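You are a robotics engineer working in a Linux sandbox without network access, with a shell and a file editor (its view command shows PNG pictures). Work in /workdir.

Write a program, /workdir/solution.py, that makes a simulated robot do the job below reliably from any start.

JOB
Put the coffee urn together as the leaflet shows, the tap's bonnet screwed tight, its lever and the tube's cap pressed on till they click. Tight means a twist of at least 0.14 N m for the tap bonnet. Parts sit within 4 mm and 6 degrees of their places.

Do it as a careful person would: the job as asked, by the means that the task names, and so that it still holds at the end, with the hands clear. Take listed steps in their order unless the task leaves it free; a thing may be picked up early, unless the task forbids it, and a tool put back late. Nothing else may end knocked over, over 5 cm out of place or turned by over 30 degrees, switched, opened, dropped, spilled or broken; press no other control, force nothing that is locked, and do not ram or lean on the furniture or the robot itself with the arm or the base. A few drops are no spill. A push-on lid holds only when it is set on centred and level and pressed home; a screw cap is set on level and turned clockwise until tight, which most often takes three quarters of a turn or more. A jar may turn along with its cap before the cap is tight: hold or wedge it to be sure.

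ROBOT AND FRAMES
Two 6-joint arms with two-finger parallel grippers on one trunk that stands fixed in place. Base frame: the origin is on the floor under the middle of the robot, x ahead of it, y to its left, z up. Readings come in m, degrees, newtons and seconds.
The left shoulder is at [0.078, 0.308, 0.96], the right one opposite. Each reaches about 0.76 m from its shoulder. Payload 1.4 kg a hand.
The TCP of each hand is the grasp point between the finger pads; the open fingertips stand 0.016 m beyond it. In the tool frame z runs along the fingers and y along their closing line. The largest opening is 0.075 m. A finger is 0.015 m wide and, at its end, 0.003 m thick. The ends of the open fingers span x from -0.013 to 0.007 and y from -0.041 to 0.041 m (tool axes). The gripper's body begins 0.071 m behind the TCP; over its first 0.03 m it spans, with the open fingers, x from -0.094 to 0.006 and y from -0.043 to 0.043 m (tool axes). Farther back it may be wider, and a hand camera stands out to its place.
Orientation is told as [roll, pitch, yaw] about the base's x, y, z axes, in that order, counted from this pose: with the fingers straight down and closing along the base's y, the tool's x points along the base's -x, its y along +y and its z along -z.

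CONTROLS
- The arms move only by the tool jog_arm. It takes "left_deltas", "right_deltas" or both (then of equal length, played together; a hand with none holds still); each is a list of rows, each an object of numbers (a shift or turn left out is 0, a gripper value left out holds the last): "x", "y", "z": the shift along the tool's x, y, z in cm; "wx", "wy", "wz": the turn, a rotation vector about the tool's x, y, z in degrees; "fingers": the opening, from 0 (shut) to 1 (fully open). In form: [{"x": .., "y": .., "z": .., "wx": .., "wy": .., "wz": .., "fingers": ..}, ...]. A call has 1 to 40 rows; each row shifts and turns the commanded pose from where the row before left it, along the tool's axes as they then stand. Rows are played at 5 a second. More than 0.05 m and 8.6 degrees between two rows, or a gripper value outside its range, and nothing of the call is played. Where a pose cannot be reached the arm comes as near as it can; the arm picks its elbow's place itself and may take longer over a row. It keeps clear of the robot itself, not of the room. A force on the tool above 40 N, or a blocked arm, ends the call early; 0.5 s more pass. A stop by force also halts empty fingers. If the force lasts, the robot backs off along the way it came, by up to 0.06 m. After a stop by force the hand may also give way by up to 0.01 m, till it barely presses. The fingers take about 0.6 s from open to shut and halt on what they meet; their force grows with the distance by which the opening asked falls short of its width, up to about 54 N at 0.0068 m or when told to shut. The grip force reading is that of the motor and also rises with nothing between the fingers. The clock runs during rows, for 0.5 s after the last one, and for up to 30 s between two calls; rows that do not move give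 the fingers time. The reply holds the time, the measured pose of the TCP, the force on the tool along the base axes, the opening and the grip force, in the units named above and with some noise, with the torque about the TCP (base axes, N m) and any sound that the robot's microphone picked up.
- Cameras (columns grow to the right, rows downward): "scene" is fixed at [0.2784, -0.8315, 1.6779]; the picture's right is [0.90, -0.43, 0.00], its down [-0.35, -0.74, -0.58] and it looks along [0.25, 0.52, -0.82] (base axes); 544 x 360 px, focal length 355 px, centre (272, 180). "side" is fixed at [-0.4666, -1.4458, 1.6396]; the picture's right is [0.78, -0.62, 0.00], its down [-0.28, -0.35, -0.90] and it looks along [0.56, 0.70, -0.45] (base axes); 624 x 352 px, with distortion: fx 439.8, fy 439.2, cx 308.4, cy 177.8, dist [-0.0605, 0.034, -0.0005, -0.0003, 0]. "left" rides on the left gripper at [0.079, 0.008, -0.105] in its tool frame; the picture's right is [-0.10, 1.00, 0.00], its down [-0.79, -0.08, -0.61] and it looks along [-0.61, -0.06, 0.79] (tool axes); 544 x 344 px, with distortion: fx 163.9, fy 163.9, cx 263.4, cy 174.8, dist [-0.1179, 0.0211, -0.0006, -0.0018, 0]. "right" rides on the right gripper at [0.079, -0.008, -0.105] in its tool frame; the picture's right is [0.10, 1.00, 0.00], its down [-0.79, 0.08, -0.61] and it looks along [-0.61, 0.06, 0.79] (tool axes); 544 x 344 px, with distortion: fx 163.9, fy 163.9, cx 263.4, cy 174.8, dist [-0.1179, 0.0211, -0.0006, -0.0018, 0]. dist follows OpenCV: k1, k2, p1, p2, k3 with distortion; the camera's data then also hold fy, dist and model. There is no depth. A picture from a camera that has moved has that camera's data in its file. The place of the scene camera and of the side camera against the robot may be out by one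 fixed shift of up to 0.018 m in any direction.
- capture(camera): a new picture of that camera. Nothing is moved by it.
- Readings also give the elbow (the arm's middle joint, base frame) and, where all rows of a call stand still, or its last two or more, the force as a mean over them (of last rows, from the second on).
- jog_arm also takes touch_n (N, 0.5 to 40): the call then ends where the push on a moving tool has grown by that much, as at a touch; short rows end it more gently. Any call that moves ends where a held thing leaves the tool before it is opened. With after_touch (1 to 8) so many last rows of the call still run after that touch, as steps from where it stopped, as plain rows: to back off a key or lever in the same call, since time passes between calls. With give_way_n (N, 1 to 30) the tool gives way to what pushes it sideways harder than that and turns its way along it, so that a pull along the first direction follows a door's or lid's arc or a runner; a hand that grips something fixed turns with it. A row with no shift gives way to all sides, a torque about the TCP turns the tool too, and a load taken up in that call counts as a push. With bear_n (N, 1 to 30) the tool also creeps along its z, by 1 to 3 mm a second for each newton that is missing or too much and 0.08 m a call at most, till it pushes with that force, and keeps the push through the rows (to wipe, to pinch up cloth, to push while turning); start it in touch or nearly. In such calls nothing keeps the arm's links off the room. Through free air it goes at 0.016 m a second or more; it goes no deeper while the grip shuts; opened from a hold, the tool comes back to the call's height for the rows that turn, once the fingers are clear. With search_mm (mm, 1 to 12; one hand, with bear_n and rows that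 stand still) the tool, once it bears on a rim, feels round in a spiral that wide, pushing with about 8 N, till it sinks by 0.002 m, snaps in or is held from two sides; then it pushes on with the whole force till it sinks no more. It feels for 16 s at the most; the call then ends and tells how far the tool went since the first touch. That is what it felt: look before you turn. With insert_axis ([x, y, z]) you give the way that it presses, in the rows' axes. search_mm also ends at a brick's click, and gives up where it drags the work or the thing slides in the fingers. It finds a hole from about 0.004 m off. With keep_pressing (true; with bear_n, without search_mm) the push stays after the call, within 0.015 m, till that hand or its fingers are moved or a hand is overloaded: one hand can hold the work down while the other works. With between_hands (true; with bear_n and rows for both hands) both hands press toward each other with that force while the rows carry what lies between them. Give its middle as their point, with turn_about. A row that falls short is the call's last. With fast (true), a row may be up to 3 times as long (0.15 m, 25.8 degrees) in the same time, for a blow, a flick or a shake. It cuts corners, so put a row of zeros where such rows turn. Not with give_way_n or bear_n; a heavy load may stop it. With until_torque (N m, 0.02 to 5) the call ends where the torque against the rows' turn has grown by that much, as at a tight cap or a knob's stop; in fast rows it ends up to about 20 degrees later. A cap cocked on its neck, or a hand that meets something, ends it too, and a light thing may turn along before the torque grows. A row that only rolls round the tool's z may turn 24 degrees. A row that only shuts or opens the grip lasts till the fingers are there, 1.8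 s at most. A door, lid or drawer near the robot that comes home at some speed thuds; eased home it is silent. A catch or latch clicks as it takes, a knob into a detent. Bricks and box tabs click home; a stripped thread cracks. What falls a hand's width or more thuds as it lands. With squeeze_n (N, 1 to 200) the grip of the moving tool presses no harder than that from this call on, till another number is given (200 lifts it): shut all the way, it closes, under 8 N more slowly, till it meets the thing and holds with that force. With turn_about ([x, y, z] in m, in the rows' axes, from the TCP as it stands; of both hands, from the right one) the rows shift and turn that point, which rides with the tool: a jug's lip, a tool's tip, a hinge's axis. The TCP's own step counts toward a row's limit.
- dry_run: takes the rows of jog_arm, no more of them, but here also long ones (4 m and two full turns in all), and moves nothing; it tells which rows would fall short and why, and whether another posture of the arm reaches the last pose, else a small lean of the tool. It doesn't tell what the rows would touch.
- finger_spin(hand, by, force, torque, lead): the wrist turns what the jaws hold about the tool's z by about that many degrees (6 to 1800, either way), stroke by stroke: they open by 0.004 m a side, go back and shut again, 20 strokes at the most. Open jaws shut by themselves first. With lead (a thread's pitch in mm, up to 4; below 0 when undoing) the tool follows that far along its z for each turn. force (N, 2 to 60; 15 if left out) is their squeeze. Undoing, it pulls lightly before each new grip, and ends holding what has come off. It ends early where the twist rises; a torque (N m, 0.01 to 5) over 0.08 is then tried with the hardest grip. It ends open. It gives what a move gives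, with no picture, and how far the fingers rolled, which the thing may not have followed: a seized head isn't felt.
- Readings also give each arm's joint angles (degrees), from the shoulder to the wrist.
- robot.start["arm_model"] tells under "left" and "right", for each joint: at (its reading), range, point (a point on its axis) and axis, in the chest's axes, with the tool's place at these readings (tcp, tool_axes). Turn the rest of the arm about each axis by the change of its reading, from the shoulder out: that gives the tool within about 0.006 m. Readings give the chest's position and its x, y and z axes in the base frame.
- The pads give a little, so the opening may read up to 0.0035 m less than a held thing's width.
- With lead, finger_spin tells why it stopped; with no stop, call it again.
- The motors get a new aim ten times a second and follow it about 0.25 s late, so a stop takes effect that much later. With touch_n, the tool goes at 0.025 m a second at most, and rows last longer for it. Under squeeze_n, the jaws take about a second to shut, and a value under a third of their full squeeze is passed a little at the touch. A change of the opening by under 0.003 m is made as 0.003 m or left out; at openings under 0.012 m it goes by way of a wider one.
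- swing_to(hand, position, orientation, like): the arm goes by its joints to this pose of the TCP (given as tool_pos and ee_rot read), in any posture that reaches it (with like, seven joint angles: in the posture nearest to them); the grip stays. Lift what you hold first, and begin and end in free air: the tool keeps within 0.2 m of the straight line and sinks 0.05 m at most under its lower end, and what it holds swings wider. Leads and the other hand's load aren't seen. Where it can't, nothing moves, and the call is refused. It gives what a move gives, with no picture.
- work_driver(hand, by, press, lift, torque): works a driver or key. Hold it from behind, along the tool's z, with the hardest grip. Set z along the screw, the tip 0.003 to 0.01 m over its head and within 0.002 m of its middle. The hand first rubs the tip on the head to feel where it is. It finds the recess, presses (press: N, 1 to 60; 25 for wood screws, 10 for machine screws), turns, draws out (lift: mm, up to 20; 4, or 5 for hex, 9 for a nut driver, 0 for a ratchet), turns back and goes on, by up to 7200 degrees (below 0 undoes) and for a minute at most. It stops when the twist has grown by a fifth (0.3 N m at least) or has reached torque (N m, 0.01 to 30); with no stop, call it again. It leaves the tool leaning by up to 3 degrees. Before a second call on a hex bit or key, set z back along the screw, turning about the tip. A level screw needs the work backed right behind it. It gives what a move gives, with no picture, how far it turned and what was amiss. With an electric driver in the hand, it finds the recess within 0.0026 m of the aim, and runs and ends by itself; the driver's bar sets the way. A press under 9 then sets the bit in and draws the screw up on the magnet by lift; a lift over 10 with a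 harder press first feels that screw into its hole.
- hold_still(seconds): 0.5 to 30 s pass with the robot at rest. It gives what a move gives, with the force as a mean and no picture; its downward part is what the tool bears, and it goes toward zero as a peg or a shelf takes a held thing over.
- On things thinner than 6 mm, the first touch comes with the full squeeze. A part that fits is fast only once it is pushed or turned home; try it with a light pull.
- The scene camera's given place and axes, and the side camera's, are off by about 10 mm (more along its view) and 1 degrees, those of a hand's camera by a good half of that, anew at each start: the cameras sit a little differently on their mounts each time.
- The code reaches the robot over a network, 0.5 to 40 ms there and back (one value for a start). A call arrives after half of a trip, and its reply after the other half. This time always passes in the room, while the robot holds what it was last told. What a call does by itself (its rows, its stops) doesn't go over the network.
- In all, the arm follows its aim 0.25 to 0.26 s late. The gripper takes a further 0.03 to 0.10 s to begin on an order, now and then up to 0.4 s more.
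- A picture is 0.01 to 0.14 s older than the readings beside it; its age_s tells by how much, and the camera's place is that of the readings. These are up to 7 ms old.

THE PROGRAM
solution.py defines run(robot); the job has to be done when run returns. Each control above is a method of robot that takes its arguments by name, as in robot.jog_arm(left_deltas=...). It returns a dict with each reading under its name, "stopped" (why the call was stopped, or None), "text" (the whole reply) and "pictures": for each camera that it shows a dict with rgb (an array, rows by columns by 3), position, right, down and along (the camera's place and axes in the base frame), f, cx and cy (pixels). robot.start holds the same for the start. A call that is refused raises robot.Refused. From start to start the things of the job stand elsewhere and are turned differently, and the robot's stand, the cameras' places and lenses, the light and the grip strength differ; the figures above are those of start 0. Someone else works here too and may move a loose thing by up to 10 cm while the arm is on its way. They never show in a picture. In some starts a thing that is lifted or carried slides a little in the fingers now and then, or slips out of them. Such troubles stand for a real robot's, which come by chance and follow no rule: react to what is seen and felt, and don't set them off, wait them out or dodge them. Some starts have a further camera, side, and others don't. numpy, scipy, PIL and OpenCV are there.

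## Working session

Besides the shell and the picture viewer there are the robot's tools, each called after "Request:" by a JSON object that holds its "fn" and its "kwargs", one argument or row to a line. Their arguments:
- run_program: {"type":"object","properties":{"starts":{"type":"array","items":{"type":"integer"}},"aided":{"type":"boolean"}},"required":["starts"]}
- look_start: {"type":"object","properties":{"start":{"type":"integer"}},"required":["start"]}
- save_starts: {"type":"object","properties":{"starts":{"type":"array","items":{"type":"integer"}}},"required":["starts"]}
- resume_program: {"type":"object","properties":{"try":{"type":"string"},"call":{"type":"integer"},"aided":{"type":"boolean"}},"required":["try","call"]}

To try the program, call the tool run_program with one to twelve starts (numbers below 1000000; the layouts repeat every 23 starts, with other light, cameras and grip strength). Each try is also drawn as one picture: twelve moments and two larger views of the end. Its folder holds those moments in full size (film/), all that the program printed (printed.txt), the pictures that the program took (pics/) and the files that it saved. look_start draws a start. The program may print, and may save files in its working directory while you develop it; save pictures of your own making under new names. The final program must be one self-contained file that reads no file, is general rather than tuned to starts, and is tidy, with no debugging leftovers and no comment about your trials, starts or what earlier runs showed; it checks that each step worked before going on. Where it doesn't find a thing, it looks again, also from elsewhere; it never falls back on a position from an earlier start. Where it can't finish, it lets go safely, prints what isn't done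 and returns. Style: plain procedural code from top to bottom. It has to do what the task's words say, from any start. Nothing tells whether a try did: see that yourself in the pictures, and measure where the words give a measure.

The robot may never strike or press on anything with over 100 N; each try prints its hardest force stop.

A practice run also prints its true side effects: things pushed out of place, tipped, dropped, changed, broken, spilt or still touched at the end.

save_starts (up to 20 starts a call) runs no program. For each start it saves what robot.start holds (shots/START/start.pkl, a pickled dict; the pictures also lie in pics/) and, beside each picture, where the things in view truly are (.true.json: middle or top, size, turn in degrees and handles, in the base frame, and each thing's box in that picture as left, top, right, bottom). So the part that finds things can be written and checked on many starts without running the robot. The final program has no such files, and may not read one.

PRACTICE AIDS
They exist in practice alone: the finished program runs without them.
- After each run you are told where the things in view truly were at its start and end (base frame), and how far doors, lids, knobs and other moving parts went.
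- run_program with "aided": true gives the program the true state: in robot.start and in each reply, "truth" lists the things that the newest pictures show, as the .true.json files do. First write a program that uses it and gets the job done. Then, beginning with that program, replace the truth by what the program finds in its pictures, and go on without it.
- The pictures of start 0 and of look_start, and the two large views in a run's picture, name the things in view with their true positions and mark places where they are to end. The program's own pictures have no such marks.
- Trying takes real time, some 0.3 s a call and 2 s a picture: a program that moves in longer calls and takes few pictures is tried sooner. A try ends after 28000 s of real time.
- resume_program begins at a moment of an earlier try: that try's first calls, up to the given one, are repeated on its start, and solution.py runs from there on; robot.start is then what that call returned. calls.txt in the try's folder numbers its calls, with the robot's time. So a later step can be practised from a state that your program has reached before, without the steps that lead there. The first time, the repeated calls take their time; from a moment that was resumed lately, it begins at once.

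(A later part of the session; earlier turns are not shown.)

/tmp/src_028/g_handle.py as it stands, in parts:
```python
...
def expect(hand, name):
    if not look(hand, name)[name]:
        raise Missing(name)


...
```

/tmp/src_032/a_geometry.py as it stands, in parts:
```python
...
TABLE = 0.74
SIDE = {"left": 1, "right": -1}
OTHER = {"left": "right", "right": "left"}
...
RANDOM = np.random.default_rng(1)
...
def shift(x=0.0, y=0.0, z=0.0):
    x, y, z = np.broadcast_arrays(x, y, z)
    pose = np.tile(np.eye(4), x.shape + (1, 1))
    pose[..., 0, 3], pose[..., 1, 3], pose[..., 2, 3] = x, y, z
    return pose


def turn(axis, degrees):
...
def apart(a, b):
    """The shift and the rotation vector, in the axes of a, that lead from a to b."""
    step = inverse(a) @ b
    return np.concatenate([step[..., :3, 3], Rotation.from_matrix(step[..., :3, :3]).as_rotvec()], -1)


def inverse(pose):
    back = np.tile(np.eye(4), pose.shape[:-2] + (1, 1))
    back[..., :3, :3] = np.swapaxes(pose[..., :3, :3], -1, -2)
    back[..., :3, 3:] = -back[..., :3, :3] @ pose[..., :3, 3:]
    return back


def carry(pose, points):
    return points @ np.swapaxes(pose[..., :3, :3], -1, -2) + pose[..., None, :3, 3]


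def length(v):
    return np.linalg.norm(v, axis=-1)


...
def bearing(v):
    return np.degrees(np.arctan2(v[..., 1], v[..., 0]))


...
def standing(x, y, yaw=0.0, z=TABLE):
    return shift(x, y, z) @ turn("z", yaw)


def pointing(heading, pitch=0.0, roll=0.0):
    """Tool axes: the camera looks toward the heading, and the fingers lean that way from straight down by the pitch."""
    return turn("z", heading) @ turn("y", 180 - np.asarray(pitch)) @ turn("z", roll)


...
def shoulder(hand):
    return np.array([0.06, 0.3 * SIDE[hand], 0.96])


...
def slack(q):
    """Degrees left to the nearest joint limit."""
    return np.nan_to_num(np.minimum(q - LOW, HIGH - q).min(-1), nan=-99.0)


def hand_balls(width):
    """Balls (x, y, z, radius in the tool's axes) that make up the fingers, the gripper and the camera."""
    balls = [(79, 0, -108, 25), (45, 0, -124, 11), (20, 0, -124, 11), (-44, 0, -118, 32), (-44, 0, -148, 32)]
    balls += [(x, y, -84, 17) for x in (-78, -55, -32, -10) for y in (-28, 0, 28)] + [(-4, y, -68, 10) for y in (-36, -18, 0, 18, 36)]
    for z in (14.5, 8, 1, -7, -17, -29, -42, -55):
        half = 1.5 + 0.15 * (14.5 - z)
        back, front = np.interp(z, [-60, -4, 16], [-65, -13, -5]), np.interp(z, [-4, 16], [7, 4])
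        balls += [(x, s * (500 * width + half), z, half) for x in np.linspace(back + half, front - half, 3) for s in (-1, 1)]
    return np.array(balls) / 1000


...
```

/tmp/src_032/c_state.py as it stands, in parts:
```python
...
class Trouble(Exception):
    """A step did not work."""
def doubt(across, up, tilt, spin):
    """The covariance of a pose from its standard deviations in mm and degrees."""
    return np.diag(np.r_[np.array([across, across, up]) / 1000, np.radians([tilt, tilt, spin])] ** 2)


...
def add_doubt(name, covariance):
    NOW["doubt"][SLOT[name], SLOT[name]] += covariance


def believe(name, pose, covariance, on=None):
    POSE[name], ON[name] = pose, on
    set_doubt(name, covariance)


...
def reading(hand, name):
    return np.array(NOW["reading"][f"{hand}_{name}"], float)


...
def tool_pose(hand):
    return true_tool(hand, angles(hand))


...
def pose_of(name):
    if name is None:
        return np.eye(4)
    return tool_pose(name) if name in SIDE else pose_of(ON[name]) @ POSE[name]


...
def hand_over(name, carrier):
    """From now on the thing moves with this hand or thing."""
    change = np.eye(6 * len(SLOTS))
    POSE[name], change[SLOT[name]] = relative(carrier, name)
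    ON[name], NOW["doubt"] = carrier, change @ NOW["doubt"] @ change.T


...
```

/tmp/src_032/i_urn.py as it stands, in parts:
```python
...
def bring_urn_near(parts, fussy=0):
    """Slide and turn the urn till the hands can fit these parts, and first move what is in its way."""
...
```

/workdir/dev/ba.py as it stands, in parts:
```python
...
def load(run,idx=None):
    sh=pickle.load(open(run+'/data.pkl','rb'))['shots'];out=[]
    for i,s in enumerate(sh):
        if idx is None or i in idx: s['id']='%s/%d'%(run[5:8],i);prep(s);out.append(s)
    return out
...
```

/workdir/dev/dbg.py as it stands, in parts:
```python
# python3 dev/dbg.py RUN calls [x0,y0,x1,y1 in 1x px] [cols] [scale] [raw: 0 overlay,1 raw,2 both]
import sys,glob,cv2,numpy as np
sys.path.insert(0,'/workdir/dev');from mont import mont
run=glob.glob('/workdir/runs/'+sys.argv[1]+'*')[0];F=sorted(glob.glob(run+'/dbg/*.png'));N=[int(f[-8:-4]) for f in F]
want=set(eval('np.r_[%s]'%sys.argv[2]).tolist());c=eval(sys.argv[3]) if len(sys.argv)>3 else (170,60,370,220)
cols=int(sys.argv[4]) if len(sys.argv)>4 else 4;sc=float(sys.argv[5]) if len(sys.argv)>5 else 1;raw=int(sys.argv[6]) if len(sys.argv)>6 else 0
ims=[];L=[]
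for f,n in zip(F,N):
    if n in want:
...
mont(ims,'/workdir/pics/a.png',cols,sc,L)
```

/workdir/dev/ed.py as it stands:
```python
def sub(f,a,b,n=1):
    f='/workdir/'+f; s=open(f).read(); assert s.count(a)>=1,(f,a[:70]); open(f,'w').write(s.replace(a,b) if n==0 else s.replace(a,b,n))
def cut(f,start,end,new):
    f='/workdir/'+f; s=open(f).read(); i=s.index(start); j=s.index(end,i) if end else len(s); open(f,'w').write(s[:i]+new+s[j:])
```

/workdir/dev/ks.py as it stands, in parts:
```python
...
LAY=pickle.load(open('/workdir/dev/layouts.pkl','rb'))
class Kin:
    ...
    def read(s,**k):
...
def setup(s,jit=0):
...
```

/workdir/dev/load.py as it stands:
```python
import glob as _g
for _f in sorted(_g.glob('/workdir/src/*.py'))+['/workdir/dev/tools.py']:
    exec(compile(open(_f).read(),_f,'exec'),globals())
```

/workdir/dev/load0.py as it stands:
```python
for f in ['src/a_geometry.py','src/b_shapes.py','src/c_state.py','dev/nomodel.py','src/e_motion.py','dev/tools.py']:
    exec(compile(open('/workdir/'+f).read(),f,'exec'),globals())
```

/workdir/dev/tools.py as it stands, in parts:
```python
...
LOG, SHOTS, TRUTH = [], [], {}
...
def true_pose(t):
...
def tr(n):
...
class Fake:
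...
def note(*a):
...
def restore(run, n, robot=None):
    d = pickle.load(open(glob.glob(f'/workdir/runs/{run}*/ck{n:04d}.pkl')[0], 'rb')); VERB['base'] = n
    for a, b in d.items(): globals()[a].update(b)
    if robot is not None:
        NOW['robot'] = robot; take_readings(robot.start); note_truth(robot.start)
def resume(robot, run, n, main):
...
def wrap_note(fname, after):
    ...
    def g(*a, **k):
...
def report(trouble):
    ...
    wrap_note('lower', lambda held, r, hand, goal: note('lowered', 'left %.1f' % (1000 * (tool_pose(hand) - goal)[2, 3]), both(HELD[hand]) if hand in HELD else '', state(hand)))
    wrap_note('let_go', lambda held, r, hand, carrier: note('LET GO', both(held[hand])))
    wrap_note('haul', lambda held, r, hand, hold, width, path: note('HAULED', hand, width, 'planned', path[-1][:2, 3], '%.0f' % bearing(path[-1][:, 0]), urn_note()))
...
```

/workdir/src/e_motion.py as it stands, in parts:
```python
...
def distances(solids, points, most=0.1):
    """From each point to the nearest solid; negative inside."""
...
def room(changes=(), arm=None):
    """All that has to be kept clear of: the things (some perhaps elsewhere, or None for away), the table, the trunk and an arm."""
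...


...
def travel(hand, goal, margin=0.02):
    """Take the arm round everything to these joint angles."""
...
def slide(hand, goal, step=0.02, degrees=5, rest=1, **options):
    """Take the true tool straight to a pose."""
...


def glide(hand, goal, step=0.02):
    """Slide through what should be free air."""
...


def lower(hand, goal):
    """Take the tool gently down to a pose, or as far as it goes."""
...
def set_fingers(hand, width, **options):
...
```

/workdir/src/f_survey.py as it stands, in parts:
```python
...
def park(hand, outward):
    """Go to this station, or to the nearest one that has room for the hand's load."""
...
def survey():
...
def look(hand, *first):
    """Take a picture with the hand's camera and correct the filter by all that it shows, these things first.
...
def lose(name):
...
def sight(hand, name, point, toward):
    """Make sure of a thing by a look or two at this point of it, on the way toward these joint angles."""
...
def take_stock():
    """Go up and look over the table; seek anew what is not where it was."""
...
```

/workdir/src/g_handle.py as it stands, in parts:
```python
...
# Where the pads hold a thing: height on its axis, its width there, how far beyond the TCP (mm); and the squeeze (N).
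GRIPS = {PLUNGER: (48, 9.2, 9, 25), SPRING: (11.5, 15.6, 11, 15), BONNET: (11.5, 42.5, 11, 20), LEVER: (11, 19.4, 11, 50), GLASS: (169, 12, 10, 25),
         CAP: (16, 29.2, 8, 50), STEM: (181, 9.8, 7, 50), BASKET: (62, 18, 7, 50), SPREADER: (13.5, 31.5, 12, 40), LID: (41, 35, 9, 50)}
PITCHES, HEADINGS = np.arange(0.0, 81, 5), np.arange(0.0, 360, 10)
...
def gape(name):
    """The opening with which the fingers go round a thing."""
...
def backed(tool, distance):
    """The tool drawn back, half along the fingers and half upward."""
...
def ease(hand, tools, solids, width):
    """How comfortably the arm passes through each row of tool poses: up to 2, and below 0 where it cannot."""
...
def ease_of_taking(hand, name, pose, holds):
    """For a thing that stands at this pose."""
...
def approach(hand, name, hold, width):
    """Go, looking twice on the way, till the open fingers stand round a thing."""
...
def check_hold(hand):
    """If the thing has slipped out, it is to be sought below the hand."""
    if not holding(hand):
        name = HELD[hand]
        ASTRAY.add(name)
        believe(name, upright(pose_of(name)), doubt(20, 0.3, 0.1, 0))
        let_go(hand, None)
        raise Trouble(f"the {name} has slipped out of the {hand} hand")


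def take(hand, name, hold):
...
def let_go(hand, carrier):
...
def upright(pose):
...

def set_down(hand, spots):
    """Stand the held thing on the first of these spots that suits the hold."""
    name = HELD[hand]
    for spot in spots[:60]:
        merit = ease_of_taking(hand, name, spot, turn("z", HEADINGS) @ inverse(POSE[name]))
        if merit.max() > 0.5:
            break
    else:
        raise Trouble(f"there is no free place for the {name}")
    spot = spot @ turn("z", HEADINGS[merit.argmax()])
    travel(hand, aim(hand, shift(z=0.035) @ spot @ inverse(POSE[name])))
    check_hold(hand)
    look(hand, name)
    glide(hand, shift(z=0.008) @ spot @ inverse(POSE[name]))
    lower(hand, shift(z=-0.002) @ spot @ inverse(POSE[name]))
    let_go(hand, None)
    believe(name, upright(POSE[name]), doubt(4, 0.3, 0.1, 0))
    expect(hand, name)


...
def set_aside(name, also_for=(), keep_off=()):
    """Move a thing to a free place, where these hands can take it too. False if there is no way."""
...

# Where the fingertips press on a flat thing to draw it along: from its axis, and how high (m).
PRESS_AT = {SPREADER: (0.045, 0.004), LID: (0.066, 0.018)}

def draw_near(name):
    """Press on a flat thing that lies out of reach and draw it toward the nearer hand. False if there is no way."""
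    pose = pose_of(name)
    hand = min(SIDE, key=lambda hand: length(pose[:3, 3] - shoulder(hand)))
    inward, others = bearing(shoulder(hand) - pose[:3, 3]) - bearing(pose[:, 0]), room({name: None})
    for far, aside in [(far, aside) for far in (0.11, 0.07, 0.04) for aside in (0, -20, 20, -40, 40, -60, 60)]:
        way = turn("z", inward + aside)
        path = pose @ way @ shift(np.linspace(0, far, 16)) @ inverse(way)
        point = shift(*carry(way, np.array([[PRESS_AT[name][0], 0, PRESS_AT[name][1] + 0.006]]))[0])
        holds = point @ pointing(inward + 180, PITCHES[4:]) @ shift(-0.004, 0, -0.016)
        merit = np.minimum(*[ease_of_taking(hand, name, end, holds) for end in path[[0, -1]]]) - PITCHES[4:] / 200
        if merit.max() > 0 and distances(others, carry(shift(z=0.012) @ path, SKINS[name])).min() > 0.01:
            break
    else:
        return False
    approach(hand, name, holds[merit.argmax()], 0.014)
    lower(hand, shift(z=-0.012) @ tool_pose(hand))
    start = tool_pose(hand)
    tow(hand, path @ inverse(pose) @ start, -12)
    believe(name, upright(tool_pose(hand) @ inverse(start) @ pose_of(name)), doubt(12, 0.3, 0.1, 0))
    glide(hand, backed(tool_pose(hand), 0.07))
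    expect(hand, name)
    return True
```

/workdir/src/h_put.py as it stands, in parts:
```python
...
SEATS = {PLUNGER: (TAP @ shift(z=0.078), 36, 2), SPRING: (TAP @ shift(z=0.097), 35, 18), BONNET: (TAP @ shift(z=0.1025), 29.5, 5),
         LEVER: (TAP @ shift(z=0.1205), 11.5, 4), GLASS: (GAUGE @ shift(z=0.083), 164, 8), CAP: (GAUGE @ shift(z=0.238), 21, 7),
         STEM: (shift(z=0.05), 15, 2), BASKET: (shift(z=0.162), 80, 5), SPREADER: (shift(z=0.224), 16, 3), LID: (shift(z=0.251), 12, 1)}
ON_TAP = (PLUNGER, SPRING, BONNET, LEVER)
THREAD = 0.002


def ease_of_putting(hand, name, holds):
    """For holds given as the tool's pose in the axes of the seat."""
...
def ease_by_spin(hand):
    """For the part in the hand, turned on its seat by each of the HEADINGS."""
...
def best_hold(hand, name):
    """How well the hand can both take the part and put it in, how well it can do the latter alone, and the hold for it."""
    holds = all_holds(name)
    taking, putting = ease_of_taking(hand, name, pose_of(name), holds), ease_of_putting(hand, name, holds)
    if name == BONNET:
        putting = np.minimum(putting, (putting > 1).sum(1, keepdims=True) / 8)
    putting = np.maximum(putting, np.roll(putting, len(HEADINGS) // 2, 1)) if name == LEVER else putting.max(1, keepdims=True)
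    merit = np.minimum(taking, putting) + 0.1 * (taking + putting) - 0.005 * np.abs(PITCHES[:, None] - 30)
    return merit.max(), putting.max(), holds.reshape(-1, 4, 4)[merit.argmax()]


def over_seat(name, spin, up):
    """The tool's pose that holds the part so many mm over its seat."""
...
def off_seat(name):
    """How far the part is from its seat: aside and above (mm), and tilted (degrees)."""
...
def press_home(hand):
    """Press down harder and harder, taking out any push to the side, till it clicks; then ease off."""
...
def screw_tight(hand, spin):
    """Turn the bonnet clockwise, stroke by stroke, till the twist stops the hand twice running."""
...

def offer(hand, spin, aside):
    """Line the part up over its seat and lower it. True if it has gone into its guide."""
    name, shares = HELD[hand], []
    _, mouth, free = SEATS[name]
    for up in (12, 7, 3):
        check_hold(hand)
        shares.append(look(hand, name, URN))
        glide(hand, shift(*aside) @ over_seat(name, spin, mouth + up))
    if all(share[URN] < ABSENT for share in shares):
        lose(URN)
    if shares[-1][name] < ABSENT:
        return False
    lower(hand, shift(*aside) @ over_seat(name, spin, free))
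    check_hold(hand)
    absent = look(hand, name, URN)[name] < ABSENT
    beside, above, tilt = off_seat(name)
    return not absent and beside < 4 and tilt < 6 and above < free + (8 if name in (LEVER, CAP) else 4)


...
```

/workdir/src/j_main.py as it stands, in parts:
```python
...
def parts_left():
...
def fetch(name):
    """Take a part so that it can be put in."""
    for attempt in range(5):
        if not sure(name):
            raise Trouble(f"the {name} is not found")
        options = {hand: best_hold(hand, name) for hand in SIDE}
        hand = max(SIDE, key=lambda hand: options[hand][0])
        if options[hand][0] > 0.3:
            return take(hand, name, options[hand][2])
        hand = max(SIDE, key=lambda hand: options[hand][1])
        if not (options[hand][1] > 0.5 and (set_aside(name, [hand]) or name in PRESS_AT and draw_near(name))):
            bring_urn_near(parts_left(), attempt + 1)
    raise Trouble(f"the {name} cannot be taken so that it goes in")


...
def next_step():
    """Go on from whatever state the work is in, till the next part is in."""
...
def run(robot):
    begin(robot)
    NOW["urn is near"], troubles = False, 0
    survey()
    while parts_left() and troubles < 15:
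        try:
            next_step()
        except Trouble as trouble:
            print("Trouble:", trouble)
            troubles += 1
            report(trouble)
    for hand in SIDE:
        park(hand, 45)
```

```bash
cd /workdir && grep -h -B3 "DRAWN" runs/*/notes.txt | cut -c1-200 | head; grep -l DRAWN runs/*/notes.txt; cat > /tmp/a.py <<'E'
import sys; sys.argv=['x']; __name__='k'
exec(open('/workdir/dev/ks.py').read())
for s in range(23):
    print(s,[round(float(min(length(LAY[s][n][:2,3]-shoulder(h)[:2]) for h in SIDE)),2) for n in (LID,SPREADER)],end='; ')
setup(22)
for n in list(SHAPES):
    POSE.pop(n,None)
P=np.arange(40.,91,2.5)
for name,h,b,w in ((LID,41,9,0.051),(LID,44,12,0.047),(LID,46,12,0.047),(SPREADER,13.5,12,0.045),(SPREADER,16,14,0.045)):
  for roll in (0,10,20,30,40,50):
    best=None
    for d in np.arange(0.6,0.86,0.004):
        pose=standing(0.06+d,0.3); believe(name,pose,doubt(1,1,1,1))
        holds=shift(z=h/1000)@pointing(0,P,roll)@shift(0.002,0,-b/1000)
        e=ease_of_taking('left',name,pose,holds) if w==gape(name) else ease('left',(pose@holds)[:,None],room(),w)
        if e.max()>0: best=(round(d,3),P[e>0])
    print(name,h,b,roll,best); POSE.pop(name)
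# fingertip reach, any roll, at a height
for z in (5,12,38,50):
  for roll in (0,45,70,90,110):
    best=None
    for d in np.arange(0.6,0.86,0.004):
        T=shift(0.06+d,0.3,TABLE+z/1000)@pointing(0,P,roll)@shift(0,0,-0.0145)
        e=ease('left',T[:,None],room(),0.0)
        if e.max()>0: best=(round(d,3),P[e>0])
    print('tip',z,roll,best)
E
python3 /tmp/a.py | sed 's/np.float64//' | cut -c1-600
```

```text
37 83s look left urn 0.81/222/1 board 1.00/64/0 plunger 0.72/25/0 spring 0.93/14/0 lever 1.00/24/1 tube 1.00/56/1 bonnet 1.00/16/0 cap 1.00/14/0 basket 0.62/45/0 plate 1.00/11/0 lid 1.00/68/0 
38 83s look right urn 0.77/216/0 board 1.00/39/1 plunger 0.79/24/1 spring 1.00/9/0 lever 1.00/12/0 tube 1.00/39/1 bonnet 1.00/17/0 cap 1.00/18/0 stem 0.88/24/0 basket 0.85/65/0 plate 1.00/62/1 lid 0.9
38 83s DRAWN False urn lid est in urn [-185.7 -262.7    0.3] tilt 0.1 | true in urn [-187.1 -263.7] z [ 0. 48.] tilt 0 yaw 61
runs/033_start22/notes.txt
0 [0.71, 0.54]; 1 [0.6, 0.44]; 2 [0.63, 0.51]; 3 [0.67, 0.43]; 4 [0.56, 0.53]; 5 [0.59, 0.47]; 6 [0.61, 0.47]; 7 [0.58, 0.52]; 8 [0.56, 0.41]; 9 [0.65, 0.41]; 10 [0.67, 0.5]; 11 [0.73, 0.56]; 12 [0.7, 0.46]; 13 [0.56, 0.68]; 14 [0.69, 0.39]; 15 [0.69, 0.54]; 16 [0.6, 0.5]; 17 [0.6, 0.5]; 18 [0.65, 0.38]; 19 [0.62, 0.54]; 20 [0.63, 0.55]; 21 [0.61, 0.44]; 22 [0.74, 0.51]; urn lid 41 9 0 ((0.728), array([60.]))
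urn lid 41 9 10 ((0.728), array([60.]))
urn lid 41 9 20 ((0.668), array([42.5]))
urn lid 41 9 30 None
urn lid 41 9 40 None
urn lid 41 9 50 None
urn lid 44 12 0 ((0.728), array([60.]))
urn lid 44 12 10 ((0.728), array([60.]))
urn lid 44 12 20 ((0.736), array([62.5]))
urn lid 44 12 30 ((0.744), array([65.]))
urn lid 44 12 40 ((0.696), array([47.5]))
urn lid 44 12 50 ((0.672), array([40.]))
urn lid 46 12 0 ((0.736), array([62.5]))
urn lid 46 12 10 ((0.736), array([62.5]))
urn lid 46 12 20 ((0.736), array([62.5]))
urn lid 46 12 30 ((0.744), array([65.]))
urn lid 46 12 40 ((0.732), array([60.]))
urn lid 46 12 50 ((0.7), array([47.5]))
spreader plate 13.5 12 0 ((0.688), array([47.5]))
spreader plate 13.5 12 10 None
spreader plate 13.5 12 20 None
spreader plate 13.5 12 30 None
spreader plate 13.5 12 40 None
spreader plate 13.5 12 50 None
spreader plate 16 14 0 ((0.7), array([50.]))
spreader plate 16 14 10 ((0.7), array([50.]))
spreader plate 16 14 20 ((0.692), array([47.5]))
spreader plate 16 14 30 None
spreader plate 16 14 40 None
spreader plate 16 14 50 None
tip 5 0 ((0.688), array([47.5]))
tip 5 45 ((0.72), array([55.]))
tip 5 70 ((0.744), array([62.5]))
tip 5 90 ((0.744), array([60.]))
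tip 5 110 ((0.736), array([52.5]))
tip 12 0 ((0.7), array([50.]))
tip 12 45 ((0.728), array([57.5]))
tip 12 70 ((0.748), array([65.]))
tip 12 90 ((0.752), array([65.]))
tip 12 110 ((0.744), array([55.]))
tip 38 0 ((0.732), array([60.]))
tip 38 45 ((0.752), array([67.5]))
tip 38 70 ((0.764), array([75. , 77.5, 80. ]))
tip 38 90 ((0.764), array([72.5, 75. , 77.5, 80. ]))
tip 38 110 ((0.764), array([70.]))
tip 50 0 ((0.744), array([65.]))
tip 50 45 ((0.76), array([72.5]))
tip 50 70 ((0.768), array([80. , 82.5]))
tip 50 90 ((0.764), array([70. , 72.5, 75. , 77.5, 80. , 82.5, 85. ]))
tip 50 110 ((0.768), array([72.5, 75. ]))
```

```bash
cd /workdir && cat > solution.py <<'E'
exec(open('/workdir/dev/load.py').read())
def test(name, at, pitch, roll, force, width=0.014, yoff=0.0):
    take_stock()
    pose = pose_of(name); hand = min(SIDE, key=lambda hand: length(pose[:3, 3] - shoulder(hand)))
    inward = bearing(shoulder(hand) - pose[:3, 3]) - bearing(pose[:, 0]); way = turn('z', inward)
    path = pose @ way @ shift(np.linspace(0, 0.015, 6)) @ inverse(way)
    point = shift(*carry(way, np.array([[at[0], 0, at[1] + 0.006]]))[0])
    hold = point @ pointing(inward + 180, pitch, roll) @ shift(-0.004, yoff, -0.016)
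    print(name, at, pitch, roll, force, TRUTH[name]['centre'], ease_of_taking(hand, name, pose, hold[None]))
    _jog = jog
    def loud(hand, rows, **k):
        r = _jog(hand, rows, **k); print('   ', carry(inverse(pose @ way) @ tool_pose(hand), np.array([[0.004, -yoff, 0.016]]))[0] * 1000 // 1, r[hand + '_ft_force'], TRUTH[name]['centre'][:2], '!' if r['stopped'] else ''); return r
    try:
        approach(hand, name, hold, width)
        if width < 0.014: set_fingers(hand, 0)
        lower(hand, shift(z=-0.012) @ tool_pose(hand)); start = tool_pose(hand)
        globals()['jog'] = loud
        tow(hand, path @ inverse(pose) @ start, -force)
        globals()['jog'] = _jog
        glide(hand, backed(tool_pose(hand), 0.07))
    except Trouble as e: print(e)
    believe(name, true_pose(TRUTH[name]), doubt(6, .3, .1, 0)); ASTRAY.clear()
def main():
    test(SPREADER, (0.04, 0.004), 45, 0, 12)
    test(SPREADER, (0.04, 0.004), 45, 0, 22)
    test(LID, (0.085, 0.012), 45, 0, 22)
    test(LID, (0.008, 0.048), 68, 30, 15, 0.0)
def run(robot): resume(robot, '032_start22', 34, main)
E
```

```text
(no output)
```

Request:
{"fn": "resume_program", "kwargs": {
  "try": "032_start22",
  "call": 34,
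  "aided": true
}}

```text
start 22: the program ran to its end; ended at 175 s after 75 calls; force stops 0; side effects: none; picture: runs/034_start22/film.png
truly, at the start (base frame, m): coffee urn middle [0.608, -0.077, 0.87], turned -82.0 degrees; tap plunger middle [0.428, 0.298, 0.789], turned -102.0 degrees; tap spring middle [0.416, 0.244, 0.77], turned -102.0 degrees; sight tube middle [0.393, 0.132, 0.831], turned -102.0 degrees; pump stem middle [0.324, -0.366, 0.835], turned 87.0 degrees; coffee basket middle [0.597, -0.332, 0.775], turned 2.0 degrees; spreader plate middle [0.465, -0.603, 0.748], turned 36.0 degrees; urn lid middle [0.798, 0.216, 0.764], turned -21.0 degrees; tap bonnet middle [0.373, -0.237, 0.749], turned 171.0 degrees; tap lever middle [0.404, 0.187, 0.788], turned -102.0 degrees; tube cap middle [0.479, -0.316, 0.752], turned 73.0 degrees; tap parts board middle [0.41, 0.215, 0.756], turned -102.0 degrees
truly, at the end (base frame, m): coffee urn middle [0.608, -0.077, 0.87], turned -82.0 degrees; tap plunger middle [0.428, 0.298, 0.789], turned -102.0 degrees; sight tube middle [0.393, 0.132, 0.831], turned -102.0 degrees; pump stem middle [0.324, -0.366, 0.835], turned 87.0 degrees; coffee basket middle [0.597, -0.332, 0.775], turned 2.0 degrees; spreader plate middle [0.47, -0.607, 0.748], turned 35.0 degrees; urn lid middle [0.747, 0.243, 0.764], turned -21.0 degrees; tap bonnet middle [0.373, -0.237, 0.749], turned 171.0 degrees; tap lever middle [0.404, 0.187, 0.788], turned -102.0 degrees; tube cap middle [0.479, -0.316, 0.752], turned 73.0 degrees; tap parts board middle [0.41, 0.215, 0.756], turned -102.0 degrees
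spreader plate (0.04, 0.004) 45 0 12 [0.465, -0.603, 0.748] [1.7859]
    [38. -1. -1.] [1.0, -0.2, 13.2] [0.468, -0.605] 
    [38. -1. -1.] [-0.1, -1.1, 10.8] [0.468, -0.605] 
    [43.  0.  0.] [1.2, 0.1, 10.0] [0.468, -0.605] 
    [50.  0.  1.] [0.2, -0.2, 10.0] [0.468, -0.605] 
    [51.  0.  1.] [0.0, 0.4, 8.5] [0.468, -0.605] 
    [49. -1.  2.] [0.9, -0.7, 4.0] [0.468, -0.605] 
spreader plate (0.04, 0.004) 45 0 22 [0.467, -0.604, 0.748] [1.7836]
    [42. -2. -5.] [0.1, -0.7, 21.5] [0.47, -0.607] 
    [43. -1. -4.] [1.3, 0.2, 17.5] [0.47, -0.607] 
    [49. -2. -1.] [0.3, 0.0, 15.3] [0.47, -0.607] 
    [55. -2. -1.] [0.8, -0.1, 12.5] [0.47, -0.607] 
    [53.  0. -1.] [-1.8, 0.7, 12.0] [0.47, -0.607] 
    [50.  0.  2.] [0.1, 0.1, 4.2] [0.47, -0.607] 
urn lid (0.085, 0.012) 45 0 22 [0.798, 0.216, 0.764] [1.6558]
the urn lid is not where it was
urn lid (0.008, 0.048) 68 30 15 [0.747, 0.243, 0.764] [1.5768]
    [ 9.  1. 44.] [-2.0, 0.5, 13.3] [0.747, 0.243] 
    [ 9. -2. 45.] [3.1, -0.4, 9.1] [0.747, 0.243] 
    [35. -3. 19.] [-3.0, 0.7, 5.2] [0.747, 0.243] 
    [29. -1. 31.] [1.8, -1.7, -1.2] [0.747, 0.243] 
    [19.  0. 53.] [1.4, -0.1, -0.3] [0.747, 0.243] 
    [20. -1. 52.] [1.0, -0.9, -0.4] [0.747, 0.243]
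```

```bash
cd /workdir && cat > solution.py <<'E'
exec(open('/workdir/dev/load.py').read())
def main():
    hand = 'left'; take_stock(); set_fingers(hand, 0.03)
    for pitch, roll in ((66, 0), (68, 30), (68, -30)):
        T = shift(0.70, 0.40, TABLE + 0.1) @ pointing(9, pitch, roll)
        travel(hand, aim(hand, T)); look(hand); glide(hand, shift(z=-0.04) @ T); look(hand)
        for k in range(9):
            r = slide(hand, shift(z=-0.005) @ tool_pose(hand), 0.003)
            P = tool_pose(hand); c = carry(P, np.array([[0.079, 0, -0.108]]))[0]
            print(pitch, roll, 'tcp z %.1f cam z %.1f pitch %.1f' % (1000 * (P[2, 3] - TABLE), 1000 * (c[2] - TABLE), np.degrees(np.arccos(-P[2, 2]))), r[hand + '_ft_force'], '!' if r['stopped'] else '')
            if r[hand + '_ft_force'][2] > 9 or r['stopped']: break
        glide(hand, T)
def run(robot): resume(robot, '032_start22', 34, main)
E
python3 dev/dbg.py 032_start22 "541:551" "(190,90,350,210)" 3 1.5 1
```

```text
(no output)
```

Request:
{"fn": "resume_program", "kwargs": {
  "try": "032_start22",
  "call": 34,
  "aided": true
}}

```text
start 22: the program ran to its end; ended at 120 s after 36 calls; force stops 0; side effects: none; picture: runs/035_start22/film.png
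truly, at the start (base frame, m): coffee urn middle [0.608, -0.077, 0.87], turned -82.0 degrees; tap plunger middle [0.428, 0.298, 0.789], turned -102.0 degrees; tap spring middle [0.416, 0.244, 0.77], turned -102.0 degrees; sight tube middle [0.393, 0.132, 0.831], turned -102.0 degrees; pump stem middle [0.324, -0.366, 0.835], turned 87.0 degrees; coffee basket middle [0.597, -0.332, 0.775], turned 2.0 degrees; spreader plate middle [0.465, -0.603, 0.748], turned 36.0 degrees; urn lid middle [0.798, 0.216, 0.764], turned -21.0 degrees; tap bonnet middle [0.373, -0.237, 0.749], turned 171.0 degrees; tap lever middle [0.404, 0.187, 0.788], turned -102.0 degrees; tube cap middle [0.479, -0.316, 0.752], turned 73.0 degrees; tap parts board middle [0.41, 0.215, 0.756], turned -102.0 degrees
truly, at the end (base frame, m): coffee urn middle [0.608, -0.077, 0.87], turned -82.0 degrees; tap plunger middle [0.428, 0.298, 0.789], turned -102.0 degrees; tap spring middle [0.416, 0.244, 0.77], turned -102.0 degrees; sight tube middle [0.393, 0.132, 0.831], turned -102.0 degrees; pump stem middle [0.324, -0.366, 0.835], turned 87.0 degrees; coffee basket middle [0.597, -0.332, 0.775], turned 2.0 degrees; spreader plate middle [0.465, -0.603, 0.748], turned 36.0 degrees; urn lid middle [0.798, 0.216, 0.764], turned -21.0 degrees; tap bonnet middle [0.373, -0.237, 0.749], turned 171.0 degrees; tap lever middle [0.404, 0.187, 0.788], turned -102.0 degrees; tube cap middle [0.479, -0.316, 0.752], turned 73.0 degrees; tap parts board middle [0.41, 0.215, 0.756], turned -102.0 degrees
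66 0 tcp z 54.4 cam z 27.0 pitch 65.6 [-2.6, 0.1, 1.0] 
66 0 tcp z 49.4 cam z 21.6 pitch 65.8 [-0.3, 0.1, 0.5] 
66 0 tcp z 44.8 cam z 17.2 pitch 65.7 [-3.8, -0.9, 1.4] 
66 0 tcp z 42.3 cam z 14.9 pitch 65.6 [-5.4, -1.5, 9.1] 
68 30 tcp z 55.5 cam z 33.1 pitch 67.8 [-1.8, -0.5, 1.6] 
68 30 tcp z 50.9 cam z 28.2 pitch 67.9 [-1.7, -0.1, 0.1] 
68 30 tcp z 45.8 cam z 23.1 pitch 67.9 [-1.2, -0.4, 0.8] 
68 30 tcp z 41.3 cam z 18.5 pitch 67.9 [-1.2, -0.6, 0.3] 
68 30 tcp z 36.6 cam z 14.0 pitch 67.9 [-5.5, -2.1, 5.0] 
68 30 tcp z 35.2 cam z 13.1 pitch 68.0 [-5.0, -1.9, 10.0] 
68 -30 tcp z 57.1 cam z 33.8 pitch 68.2 [-0.6, 0.1, 0.0] 
68 -30 tcp z 52.1 cam z 28.9 pitch 68.2 [-2.0, -0.5, 0.8] 
68 -30 tcp z 46.8 cam z 23.5 pitch 68.2 [-1.5, -0.7, 1.7] 
68 -30 tcp z 43.7 cam z 20.3 pitch 68.2 [-2.9, -0.2, 3.0] 
68 -30 tcp z 42.1 cam z 19.2 pitch 68.3 [-5.8, -0.4, 8.4] 
68 -30 tcp z 40.1 cam z 18.2 pitch 68.3 [-11.0, 1.8, 18.7]
```

View /workdir/pics/a.png

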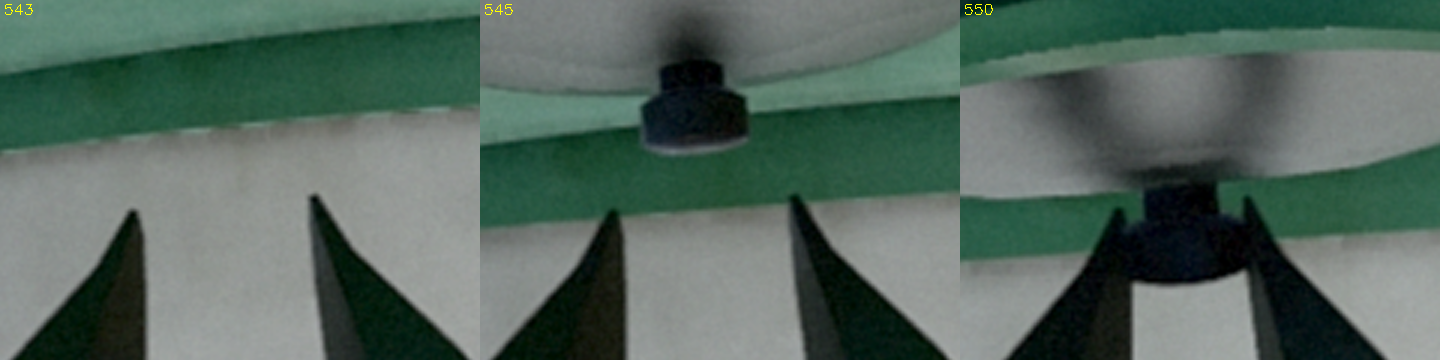

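```bash
cd /workdir && cat > /tmp/e.py <<'E'
exec(open('/workdir/dev/ed.py').read())
sub('src/a_geometry.py','balls = [(79, 0, -108, 25), ','balls = [(72, 0, -112, 25), (80, 0, -120, 20), ')
sub('src/g_handle.py','{PLUNGER: (48, 9.2, 9, 25), SPRING: (11.5, 15.6, 11, 15), BONNET: (11.5, 42.5, 11, 20), LEVER: (11, 19.4, 11, 50), GLASS: (169, 12, 10, 25),','{PLUNGER: (48, 9.2, 9, 40), SPRING: (11.5, 16.6, 11, 50), BONNET: (11.5, 42.5, 11, 40), LEVER: (11, 19.4, 11, 50), GLASS: (169, 12, 10, 45),')
cut('src/g_handle.py','# Where the fingertips press on a flat',None,'''def draw_near(name):
    """Nip a thing that stands just out of reach by its top, and slide it toward the nearer hand. False if there is no way."""
    pose, others = pose_of(name), room({name: None})
    hand = min(SIDE, key=lambda hand: length(pose[:3, 3] - shoulder(hand)))
    outward = bearing(pose[:3, 3] - shoulder(hand)) - bearing(pose[:, 0])
    ways = np.reshape(np.meshgrid(outward + np.arange(-20, 21, 10), np.arange(40, 80), SIDE[hand] * np.array([0, 10, 20])), (3, -1))
    holds = shift(z=SKINS[name][:, 2].max() - 0.003) @ pointing(*ways) @ shift(0.002, 0, -0.014)
    taking = ease_of_taking(hand, name, pose, holds)
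    for far, aside in [(far, aside) for far in (0.06, 0.03) for aside in (0, -20, 20, -40, 40)]:
        path = pose @ turn("z", outward + aside) @ shift(np.linspace(0, -far, 8)) @ turn("z", -outward - aside)
        merit = np.minimum(taking, ease_of_taking(hand, name, path[-1], holds))
        if ON[name] is None and merit.max() > 0 and distances(others, carry(shift(z=0.012) @ path, SKINS[name])).min() > 0.008:
            hold = holds[merit.argmax()]
            approach(hand, name, hold, gape(name))
            set_fingers(hand, 0, squeeze_n=12)
            hand_over(name, hand)
            HELD[hand] = name
            slide(hand, shift(z=0.002) @ path[-1] @ inverse(pose) @ tool_pose(hand), 0.008)
            leave_standing(hand)
            return True
    return False
''')
sub('src/g_handle.py','''    let_go(hand, None)
    believe(name, upright(POSE[name]), doubt(4, 0.3, 0.1, 0))
    expect(hand, name)
''','''    leave_standing(hand)
''')
sub('src/g_handle.py','''def set_down(hand, spots):''','''def leave_standing(hand):
    name = HELD[hand]
    let_go(hand, None)
    believe(name, upright(POSE[name]), doubt(4, 0.3, 0.1, 3 * (name == LEVER)))
    expect(hand, name)


def set_down(hand, spots):''')
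sub('src/h_put.py','''    """How well the hand can both take the part and put it in, how well it can do the latter alone, and the hold for it."""''',
'''    """The hold with which the hand best takes the part and puts it in; how well it can do both, and each alone.
    After a setback, chance has a say."""''')
sub('src/h_put.py','''    return merit.max(), putting.max(), holds.reshape(-1, 4, 4)[merit.argmax()]''',
'''    merit += (merit > 0.3) * RANDOM.uniform(0, 0.15 * NOW["setbacks"], merit.shape)
    return dict(hold=holds.reshape(-1, 4, 4)[merit.argmax()], both=merit.max(), taking=taking.max(), putting=putting.max())''')
cut('src/h_put.py','def offer(',None,'''def offer(hand, spin, aside, level):
    """Line the part up, so many mm over its seat, and lower it. True if it has gone into its guide."""
    name, shares = HELD[hand], []
    free = SEATS[name][2]
    aside = shift(*carry(turn("z", bearing(tool_pose(hand)[:, 1]) - 90), np.r_[aside, 0][None] / 1000)[0])
    for up in (12, 7, 3):
        check_hold(hand)
        shares.append(look(hand, name, URN))
        if ease_by_spin(hand)[HEADINGS == spin] < 0:
            return False
        glide(hand, aside @ over_seat(name, spin, level + up))
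    if all(share[URN] < ABSENT for share in shares):
        lose(URN)
    if shares[-1][name] < ABSENT:
        return False
    for up in [*np.arange(level - 6, free + 4, -45), free]:
        lower(hand, aside @ over_seat(name, spin, up))
        check_hold(hand)
        absent = look(hand, name, URN)[name] < ABSENT
        beside, above, tilt = off_seat(name)
        if absent or beside > 4 or tilt > 6 or above > up + (8 if name == LEVER else 4):
            return False
    return True


def put_in(hand):
    """Fit the part in the hand to the urn. False if it does not go in as it is held."""
    name, merit = HELD[hand], ease_by_spin(hand)
    spin, (seat, mouth, _) = HEADINGS[merit.argmax()], SEATS[name]
    if merit.max() < 0:
        return False
    park(OTHER[hand], 45)
    point, level = np.r_[(pose_of(URN) @ seat)[:2, 3], TABLE + (0.14 if name in ON_TAP else 0.26)], mouth
    sight(hand, URN, point, aim(hand, over_seat(name, spin, level + 20)))
    travel(hand, aim(hand, over_seat(name, spin, level + 20)))
    for aside in OFFERS:
        done = offer(hand, spin, aside, level)
        if done and name in (BONNET, LEVER, CAP):
            done = screw_tight(hand, spin) if name == BONNET else press_home(hand)
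            add_doubt(URN, doubt(2, 0, 0, 2))
        if done:
            let_go(hand, URN)
            believe(name, seat @ turn("z", spin), doubt(0.7, 0.7, 0.7, 2 * (name == LEVER)), URN)
            look(hand, URN, name)
            return True
        add_doubt(URN, doubt(1, 0, 0, 1))
        above = off_seat(name)[1]
        level = mouth - 30 if above < mouth - 60 else level
        glide(hand, shift(z=(level + 20 - above) / 1000) @ tool_pose(hand), 0.006)
    glide(hand, shift(z=(mouth - level) / 1000) @ tool_pose(hand), 0.006)
    return False
''')
sub('src/h_put.py','THREAD = 0.002\n','''THREAD = 0.002
# Where a part is offered, try after try: ahead of the hand and to its left (mm). A part that bears on a rim creeps ahead.
OFFERS = [(-0.5, 0), (-2, 0), (1, 0), (-0.5, 1.5), (-0.5, -1.5), (-3.5, 0)]
''')
cut('src/j_main.py','        hand = max(SIDE, key=lambda hand: options[hand][0])','    raise Trouble(f"the {name} cannot be taken','''        both, taker, putter = (max(SIDE, key=lambda hand: options[hand][key]) for key in ("both", "taking", "putting"))
        if options[both]["both"] > 0.3:
            return take(both, name, options[both]["hold"])
        if options[taker]["taking"] < 0.6 and draw_near(name) or options[putter]["putting"] > 0.5 and set_aside(name, [putter]):
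            continue
        bring_urn_near(parts_left(), attempt + 1)
''')
cut('src/j_main.py','    NOW["urn is near"], troubles','    for hand in SIDE:\n        park','''    NOW.update({"urn is near": False, "setbacks": 0})
    survey()
    while parts_left() and NOW["setbacks"] < 8:
        try:
            next_step()
            NOW["setbacks"] = 0
        except Trouble as trouble:
            print("Trouble:", trouble)
            NOW["setbacks"] += 1
            report(trouble)
''')
sub('dev/tools.py','''    wrap_note('let_go',''','''    _lower = lower
    def lower(hand, goal):
        n = HELD.get(hand)
        if n in TRUTH and URN in TRUTH and 'truth' in NOW['reading'] and off_seat(n)[0] < 15:
            # the middle of the part against the seat's axis, in the hand's heading: estimated and true
            U = true_pose(TRUTH[URN]); back = turn('z', 90 - bearing(tool_pose(hand)[:, 1]))[:2, :2]
            axis = np.array(TRUTH[PLUNGER]['centre']) if n in ON_TAP[1:] else np.array(TRUTH[GLASS]['centre']) if n == CAP else (U @ SEATS[n][0])[:3, 3]
            mid = carry(pose_of(n), np.array([[0, 0, SKINS[n][:, 2].max() / 2]]))[0]
            note('aligned', n, 'up %.0f' % off_seat(n)[1], 'est %.1f %.1f' % tuple(1000 * back @ (mid - (pose_of(URN) @ SEATS[n][0])[:3, 3])[:2]), 'true %.1f %.1f' % tuple(1000 * back @ (np.array(TRUTH[n]['centre']) - axis)[:2]), 'tilt', TRUTH[n].get('tilt'), 'pitch %.0f' % np.degrees(np.arccos(-tool_pose(hand)[2, 2])))
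        _lower(hand, goal)
    wrap_note('let_go',''')
sub('dev/tools.py',"    for a, b in d.items(): globals()[a].update(b)\n","    for a, b in d.items(): globals()[a].update(b)\n    NOW.setdefault('setbacks', 0)\n")
E
python3 /tmp/e.py; sed -i 's/ lowered \\| LET GO/ lowered \\| aligned \\| LET GO/' dev/sm.sh; cat > solution.py <<'E'
exec(open('/workdir/dev/load.py').read())
def main():
    take_stock()
    print({h: {k: v for k, v in best_hold(h, LID).items() if k != 'hold'} for h in SIDE})
    for n in (LID, SPREADER):
        tr(n); print(draw_near(n), pose_of(n)[:3, 3]); tr(n); take_stock()
def run(robot): resume(robot, '032_start22', 34, main)
E
```

```text
(no output)
```

Request:
{"fn": "resume_program", "kwargs": {
  "try": "032_start22",
  "call": 34,
  "aided": true
}}

```text
start 22: the program ran to its end; ended at 108 s after 23 calls; force stops 0; side effects: none; picture: runs/036_start22/film.png
truly, at the start (base frame, m): coffee urn middle [0.608, -0.077, 0.87], turned -82.0 degrees; tap plunger middle [0.428, 0.298, 0.789], turned -102.0 degrees; tap spring middle [0.416, 0.244, 0.77], turned -102.0 degrees; sight tube middle [0.393, 0.132, 0.831], turned -102.0 degrees; pump stem middle [0.324, -0.366, 0.835], turned 87.0 degrees; coffee basket middle [0.597, -0.332, 0.775], turned 2.0 degrees; spreader plate middle [0.465, -0.603, 0.748], turned 36.0 degrees; urn lid middle [0.798, 0.216, 0.764], turned -21.0 degrees; tap bonnet middle [0.373, -0.237, 0.749], turned 171.0 degrees; tap lever middle [0.404, 0.187, 0.788], turned -102.0 degrees; tube cap middle [0.479, -0.316, 0.752], turned 73.0 degrees; tap parts board middle [0.41, 0.215, 0.756], turned -102.0 degrees
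truly, at the end (base frame, m): coffee urn middle [0.608, -0.077, 0.87], turned -82.0 degrees; tap plunger middle [0.428, 0.298, 0.789], turned -102.0 degrees; tap spring middle [0.416, 0.244, 0.77], turned -102.0 degrees; sight tube middle [0.393, 0.132, 0.831], turned -102.0 degrees; pump stem middle [0.324, -0.366, 0.835], turned 87.0 degrees; coffee basket middle [0.597, -0.332, 0.775], turned 2.0 degrees; spreader plate middle [0.415, -0.564, 0.748], turned 38.0 degrees; urn lid middle [0.798, 0.216, 0.764], turned -21.0 degrees; tap bonnet middle [0.373, -0.237, 0.749], turned 171.0 degrees; tap lever middle [0.404, 0.187, 0.788], turned -102.0 degrees; tube cap middle [0.479, -0.316, 0.752], turned 73.0 degrees; tap parts board middle [0.41, 0.215, 0.756], turned -102.0 degrees
{'left': {'both': np.float64(-1.1667098550449668), 'taking': np.float64(-1.0), 'putting': np.float64(1.6757195060046002)}, 'right': {'both': np.float64(-1.0754933894337426), 'taking': np.float64(-1.0), 'putting': np.float64(1.9950661056625731)}}
   truth urn lid [0.798 0.216 0.74 ] yaw -21.0 tilt 0 [0.74, 0.788]
False [0.807  0.2177 0.74  ]
   truth urn lid [0.798 0.216 0.74 ] yaw -21.0 tilt 0 [0.74, 0.788]
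   truth spreader plate [ 0.465 -0.603  0.74 ] yaw 36.0 tilt 0 [0.74, 0.756]
True [ 0.4256 -0.5616  0.74  ]
   truth spreader plate [ 0.415 -0.564  0.74 ] yaw 38.0 tilt 0 [0.74, 0.756]
```

```bash
cd /workdir && cat > /tmp/a.py <<'E'
import os; os.environ['KIN']='1'
exec(open('/workdir/dev/load.py').read())
for ck in (34,459):
    restore('032_start22', ck)
    hand='left'; name=LID; pose=pose_of(LID)
    print(pose[:2,3], POSE['left base'][:3,3], BENT['left joints'], BENT['left sag'])
    outward = bearing(pose[:3, 3] - shoulder(hand)) - bearing(pose[:, 0])
    for roll in (0,20,30):
      for p in range(62,76,2):
        hold=shift(z=0.045) @ pointing(outward,p,roll) @ shift(0.002, 0, -0.014); T=pose@hold
        d=max([d for d in np.arange(-0.03,0.03,0.001) if slack(aim(hand,shift(d)@T))>3],default=9)
        b=hand_balls(gape(LID)); g=distances(room(),carry(T,b[:,:3]))-b[:,3]
        print('(%d %d spare %.0f cam %.1f tips %.1f)'%(roll,p,1000*d,1000*g[:2].min(),1000*g[25:].min()),end=' ')
      print()
E
ls runs/032_start22 | grep ck04 | tr '\n' ' '; python3 /tmp/a.py | cut -c1-400
```

```text
ck0400.pkl ck0430.pkl ck0459.pkl ck0481.pkl [0.8069 0.2177] [0.0575 0.2986 0.96  ] [-0.1612  0.2429 -0.2679 -2.6182  0.082  -0.1693] [ 0.0979  0.1005 -0.104   0.0051  0.194  -0.0676]
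(0 62 spare -16 cam 13.7 tips 8.6) (0 64 spare -11 cam 8.7 tips 8.6) (0 66 spare -6 cam 3.6 tips 8.6) (0 68 spare -2 cam -1.5 tips 8.6) (0 70 spare 2 cam -6.5 tips 8.6) (0 72 spare 6 cam -11.7 tips 8.6) (0 74 spare 9 cam -17.0 tips 8.6) 
(20 62 spare -15 cam 17.7 tips 6.1) (20 64 spare -10 cam 12.7 tips 6.0) (20 66 spare -5 cam 7.7 tips 5.8) (20 68 spare -1 cam 2.7 tips 5.6) (20 70 spare 3 cam -2.3 tips 5.5) (20 72 spare 6 cam -7.3 tips 5.3) (20 74 spare 9 cam -12.2 tips 5.2) 
(30 62 spare -14 cam 22.5 tips 2.7) (30 64 spare -9 cam 17.6 tips 2.5) (30 66 spare -5 cam 12.6 tips 2.2) (30 68 spare 0 cam 7.7 tips 2.0) (30 70 spare 3 cam 2.8 tips 1.8) (30 72 spare 6 cam -2.1 tips 1.6) (30 74 spare 9 cam -6.9 tips 1.5) 
[0.8081 0.2171] [0.0578 0.2985 0.9609] [-0.13   -0.0779 -0.2763 -2.7254  0.1948 -0.1768] [0.3346 0.0714 0.1896 0.1339 0.2939 0.2424]
(0 62 spare -17 cam 13.4 tips 8.6) (0 64 spare -12 cam 8.3 tips 8.6) (0 66 spare -7 cam 3.3 tips 8.6) (0 68 spare -3 cam -1.8 tips 8.6) (0 70 spare 1 cam -6.8 tips 8.6) (0 72 spare 5 cam -12.0 tips 8.6) (0 74 spare 8 cam -17.3 tips 8.6) 
(20 62 spare -16 cam 17.4 tips 6.1) (20 64 spare -11 cam 12.4 tips 6.0) (20 66 spare -6 cam 7.4 tips 5.8) (20 68 spare -2 cam 2.4 tips 5.6) (20 70 spare 2 cam -2.6 tips 5.5) (20 72 spare 5 cam -7.6 tips 5.3) (20 74 spare 8 cam -12.5 tips 5.2) 
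(30 62 spare -15 cam 22.2 tips 2.7) (30 64 spare -10 cam 17.3 tips 2.5) (30 66 spare -5 cam 12.3 tips 2.2) (30 68 spare -1 cam 7.4 tips 2.0) (30 70 spare 2 cam 2.5 tips 1.8) (30 72 spare 5 cam -2.4 tips 1.6) (30 74 spare 8 cam -7.2 tips 1.5) 
```

```bash
cd /workdir && cat > /tmp/e.py <<'E'
exec(open('/workdir/dev/ed.py').read())
cut('src/g_handle.py','    ways = np.reshape(np.meshgrid(outward','    for far, aside in','''    heading, pitch, roll = np.reshape(np.meshgrid(outward + np.arange(-20, 21, 10), np.arange(40, 80, 0.5), [0, 15, 30]), (3, -1))
    for beyond in (0.012, 0.015, 0.018, 0.021):
        holds = shift(z=SKINS[name][:, 2].max() - 0.003 - roll / 15000) @ pointing(heading, pitch, SIDE[hand] * roll) @ shift(0.002, 0, -beyond)
        taking = ease_of_taking(hand, name, pose, holds) - roll / 200
        if taking.max() > 0.2:
            break
''')
E
python3 /tmp/e.py; cat > solution.py <<'E'
exec(open('/workdir/dev/load.py').read())
def main():
    take_stock()
    _a = approach
    def a(hand, name, hold, width):
        print(hold[:3, 3], 'pitch', np.degrees(np.arccos(-hold[2, 2])), hold[2, 1]); _a(hand, name, hold, width); print(apart(tool_pose(hand), pose_of(name) @ hold)[:3], reading(hand, 'ft_force'))
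    globals()['approach'] = a
    for n in (LID,):
        tr(n); print(draw_near(n), pose_of(n)[:3, 3]); tr(n); take_stock()
def run(robot): resume(robot, '032_start22', 34, main)
E
```

```text
(no output)
```

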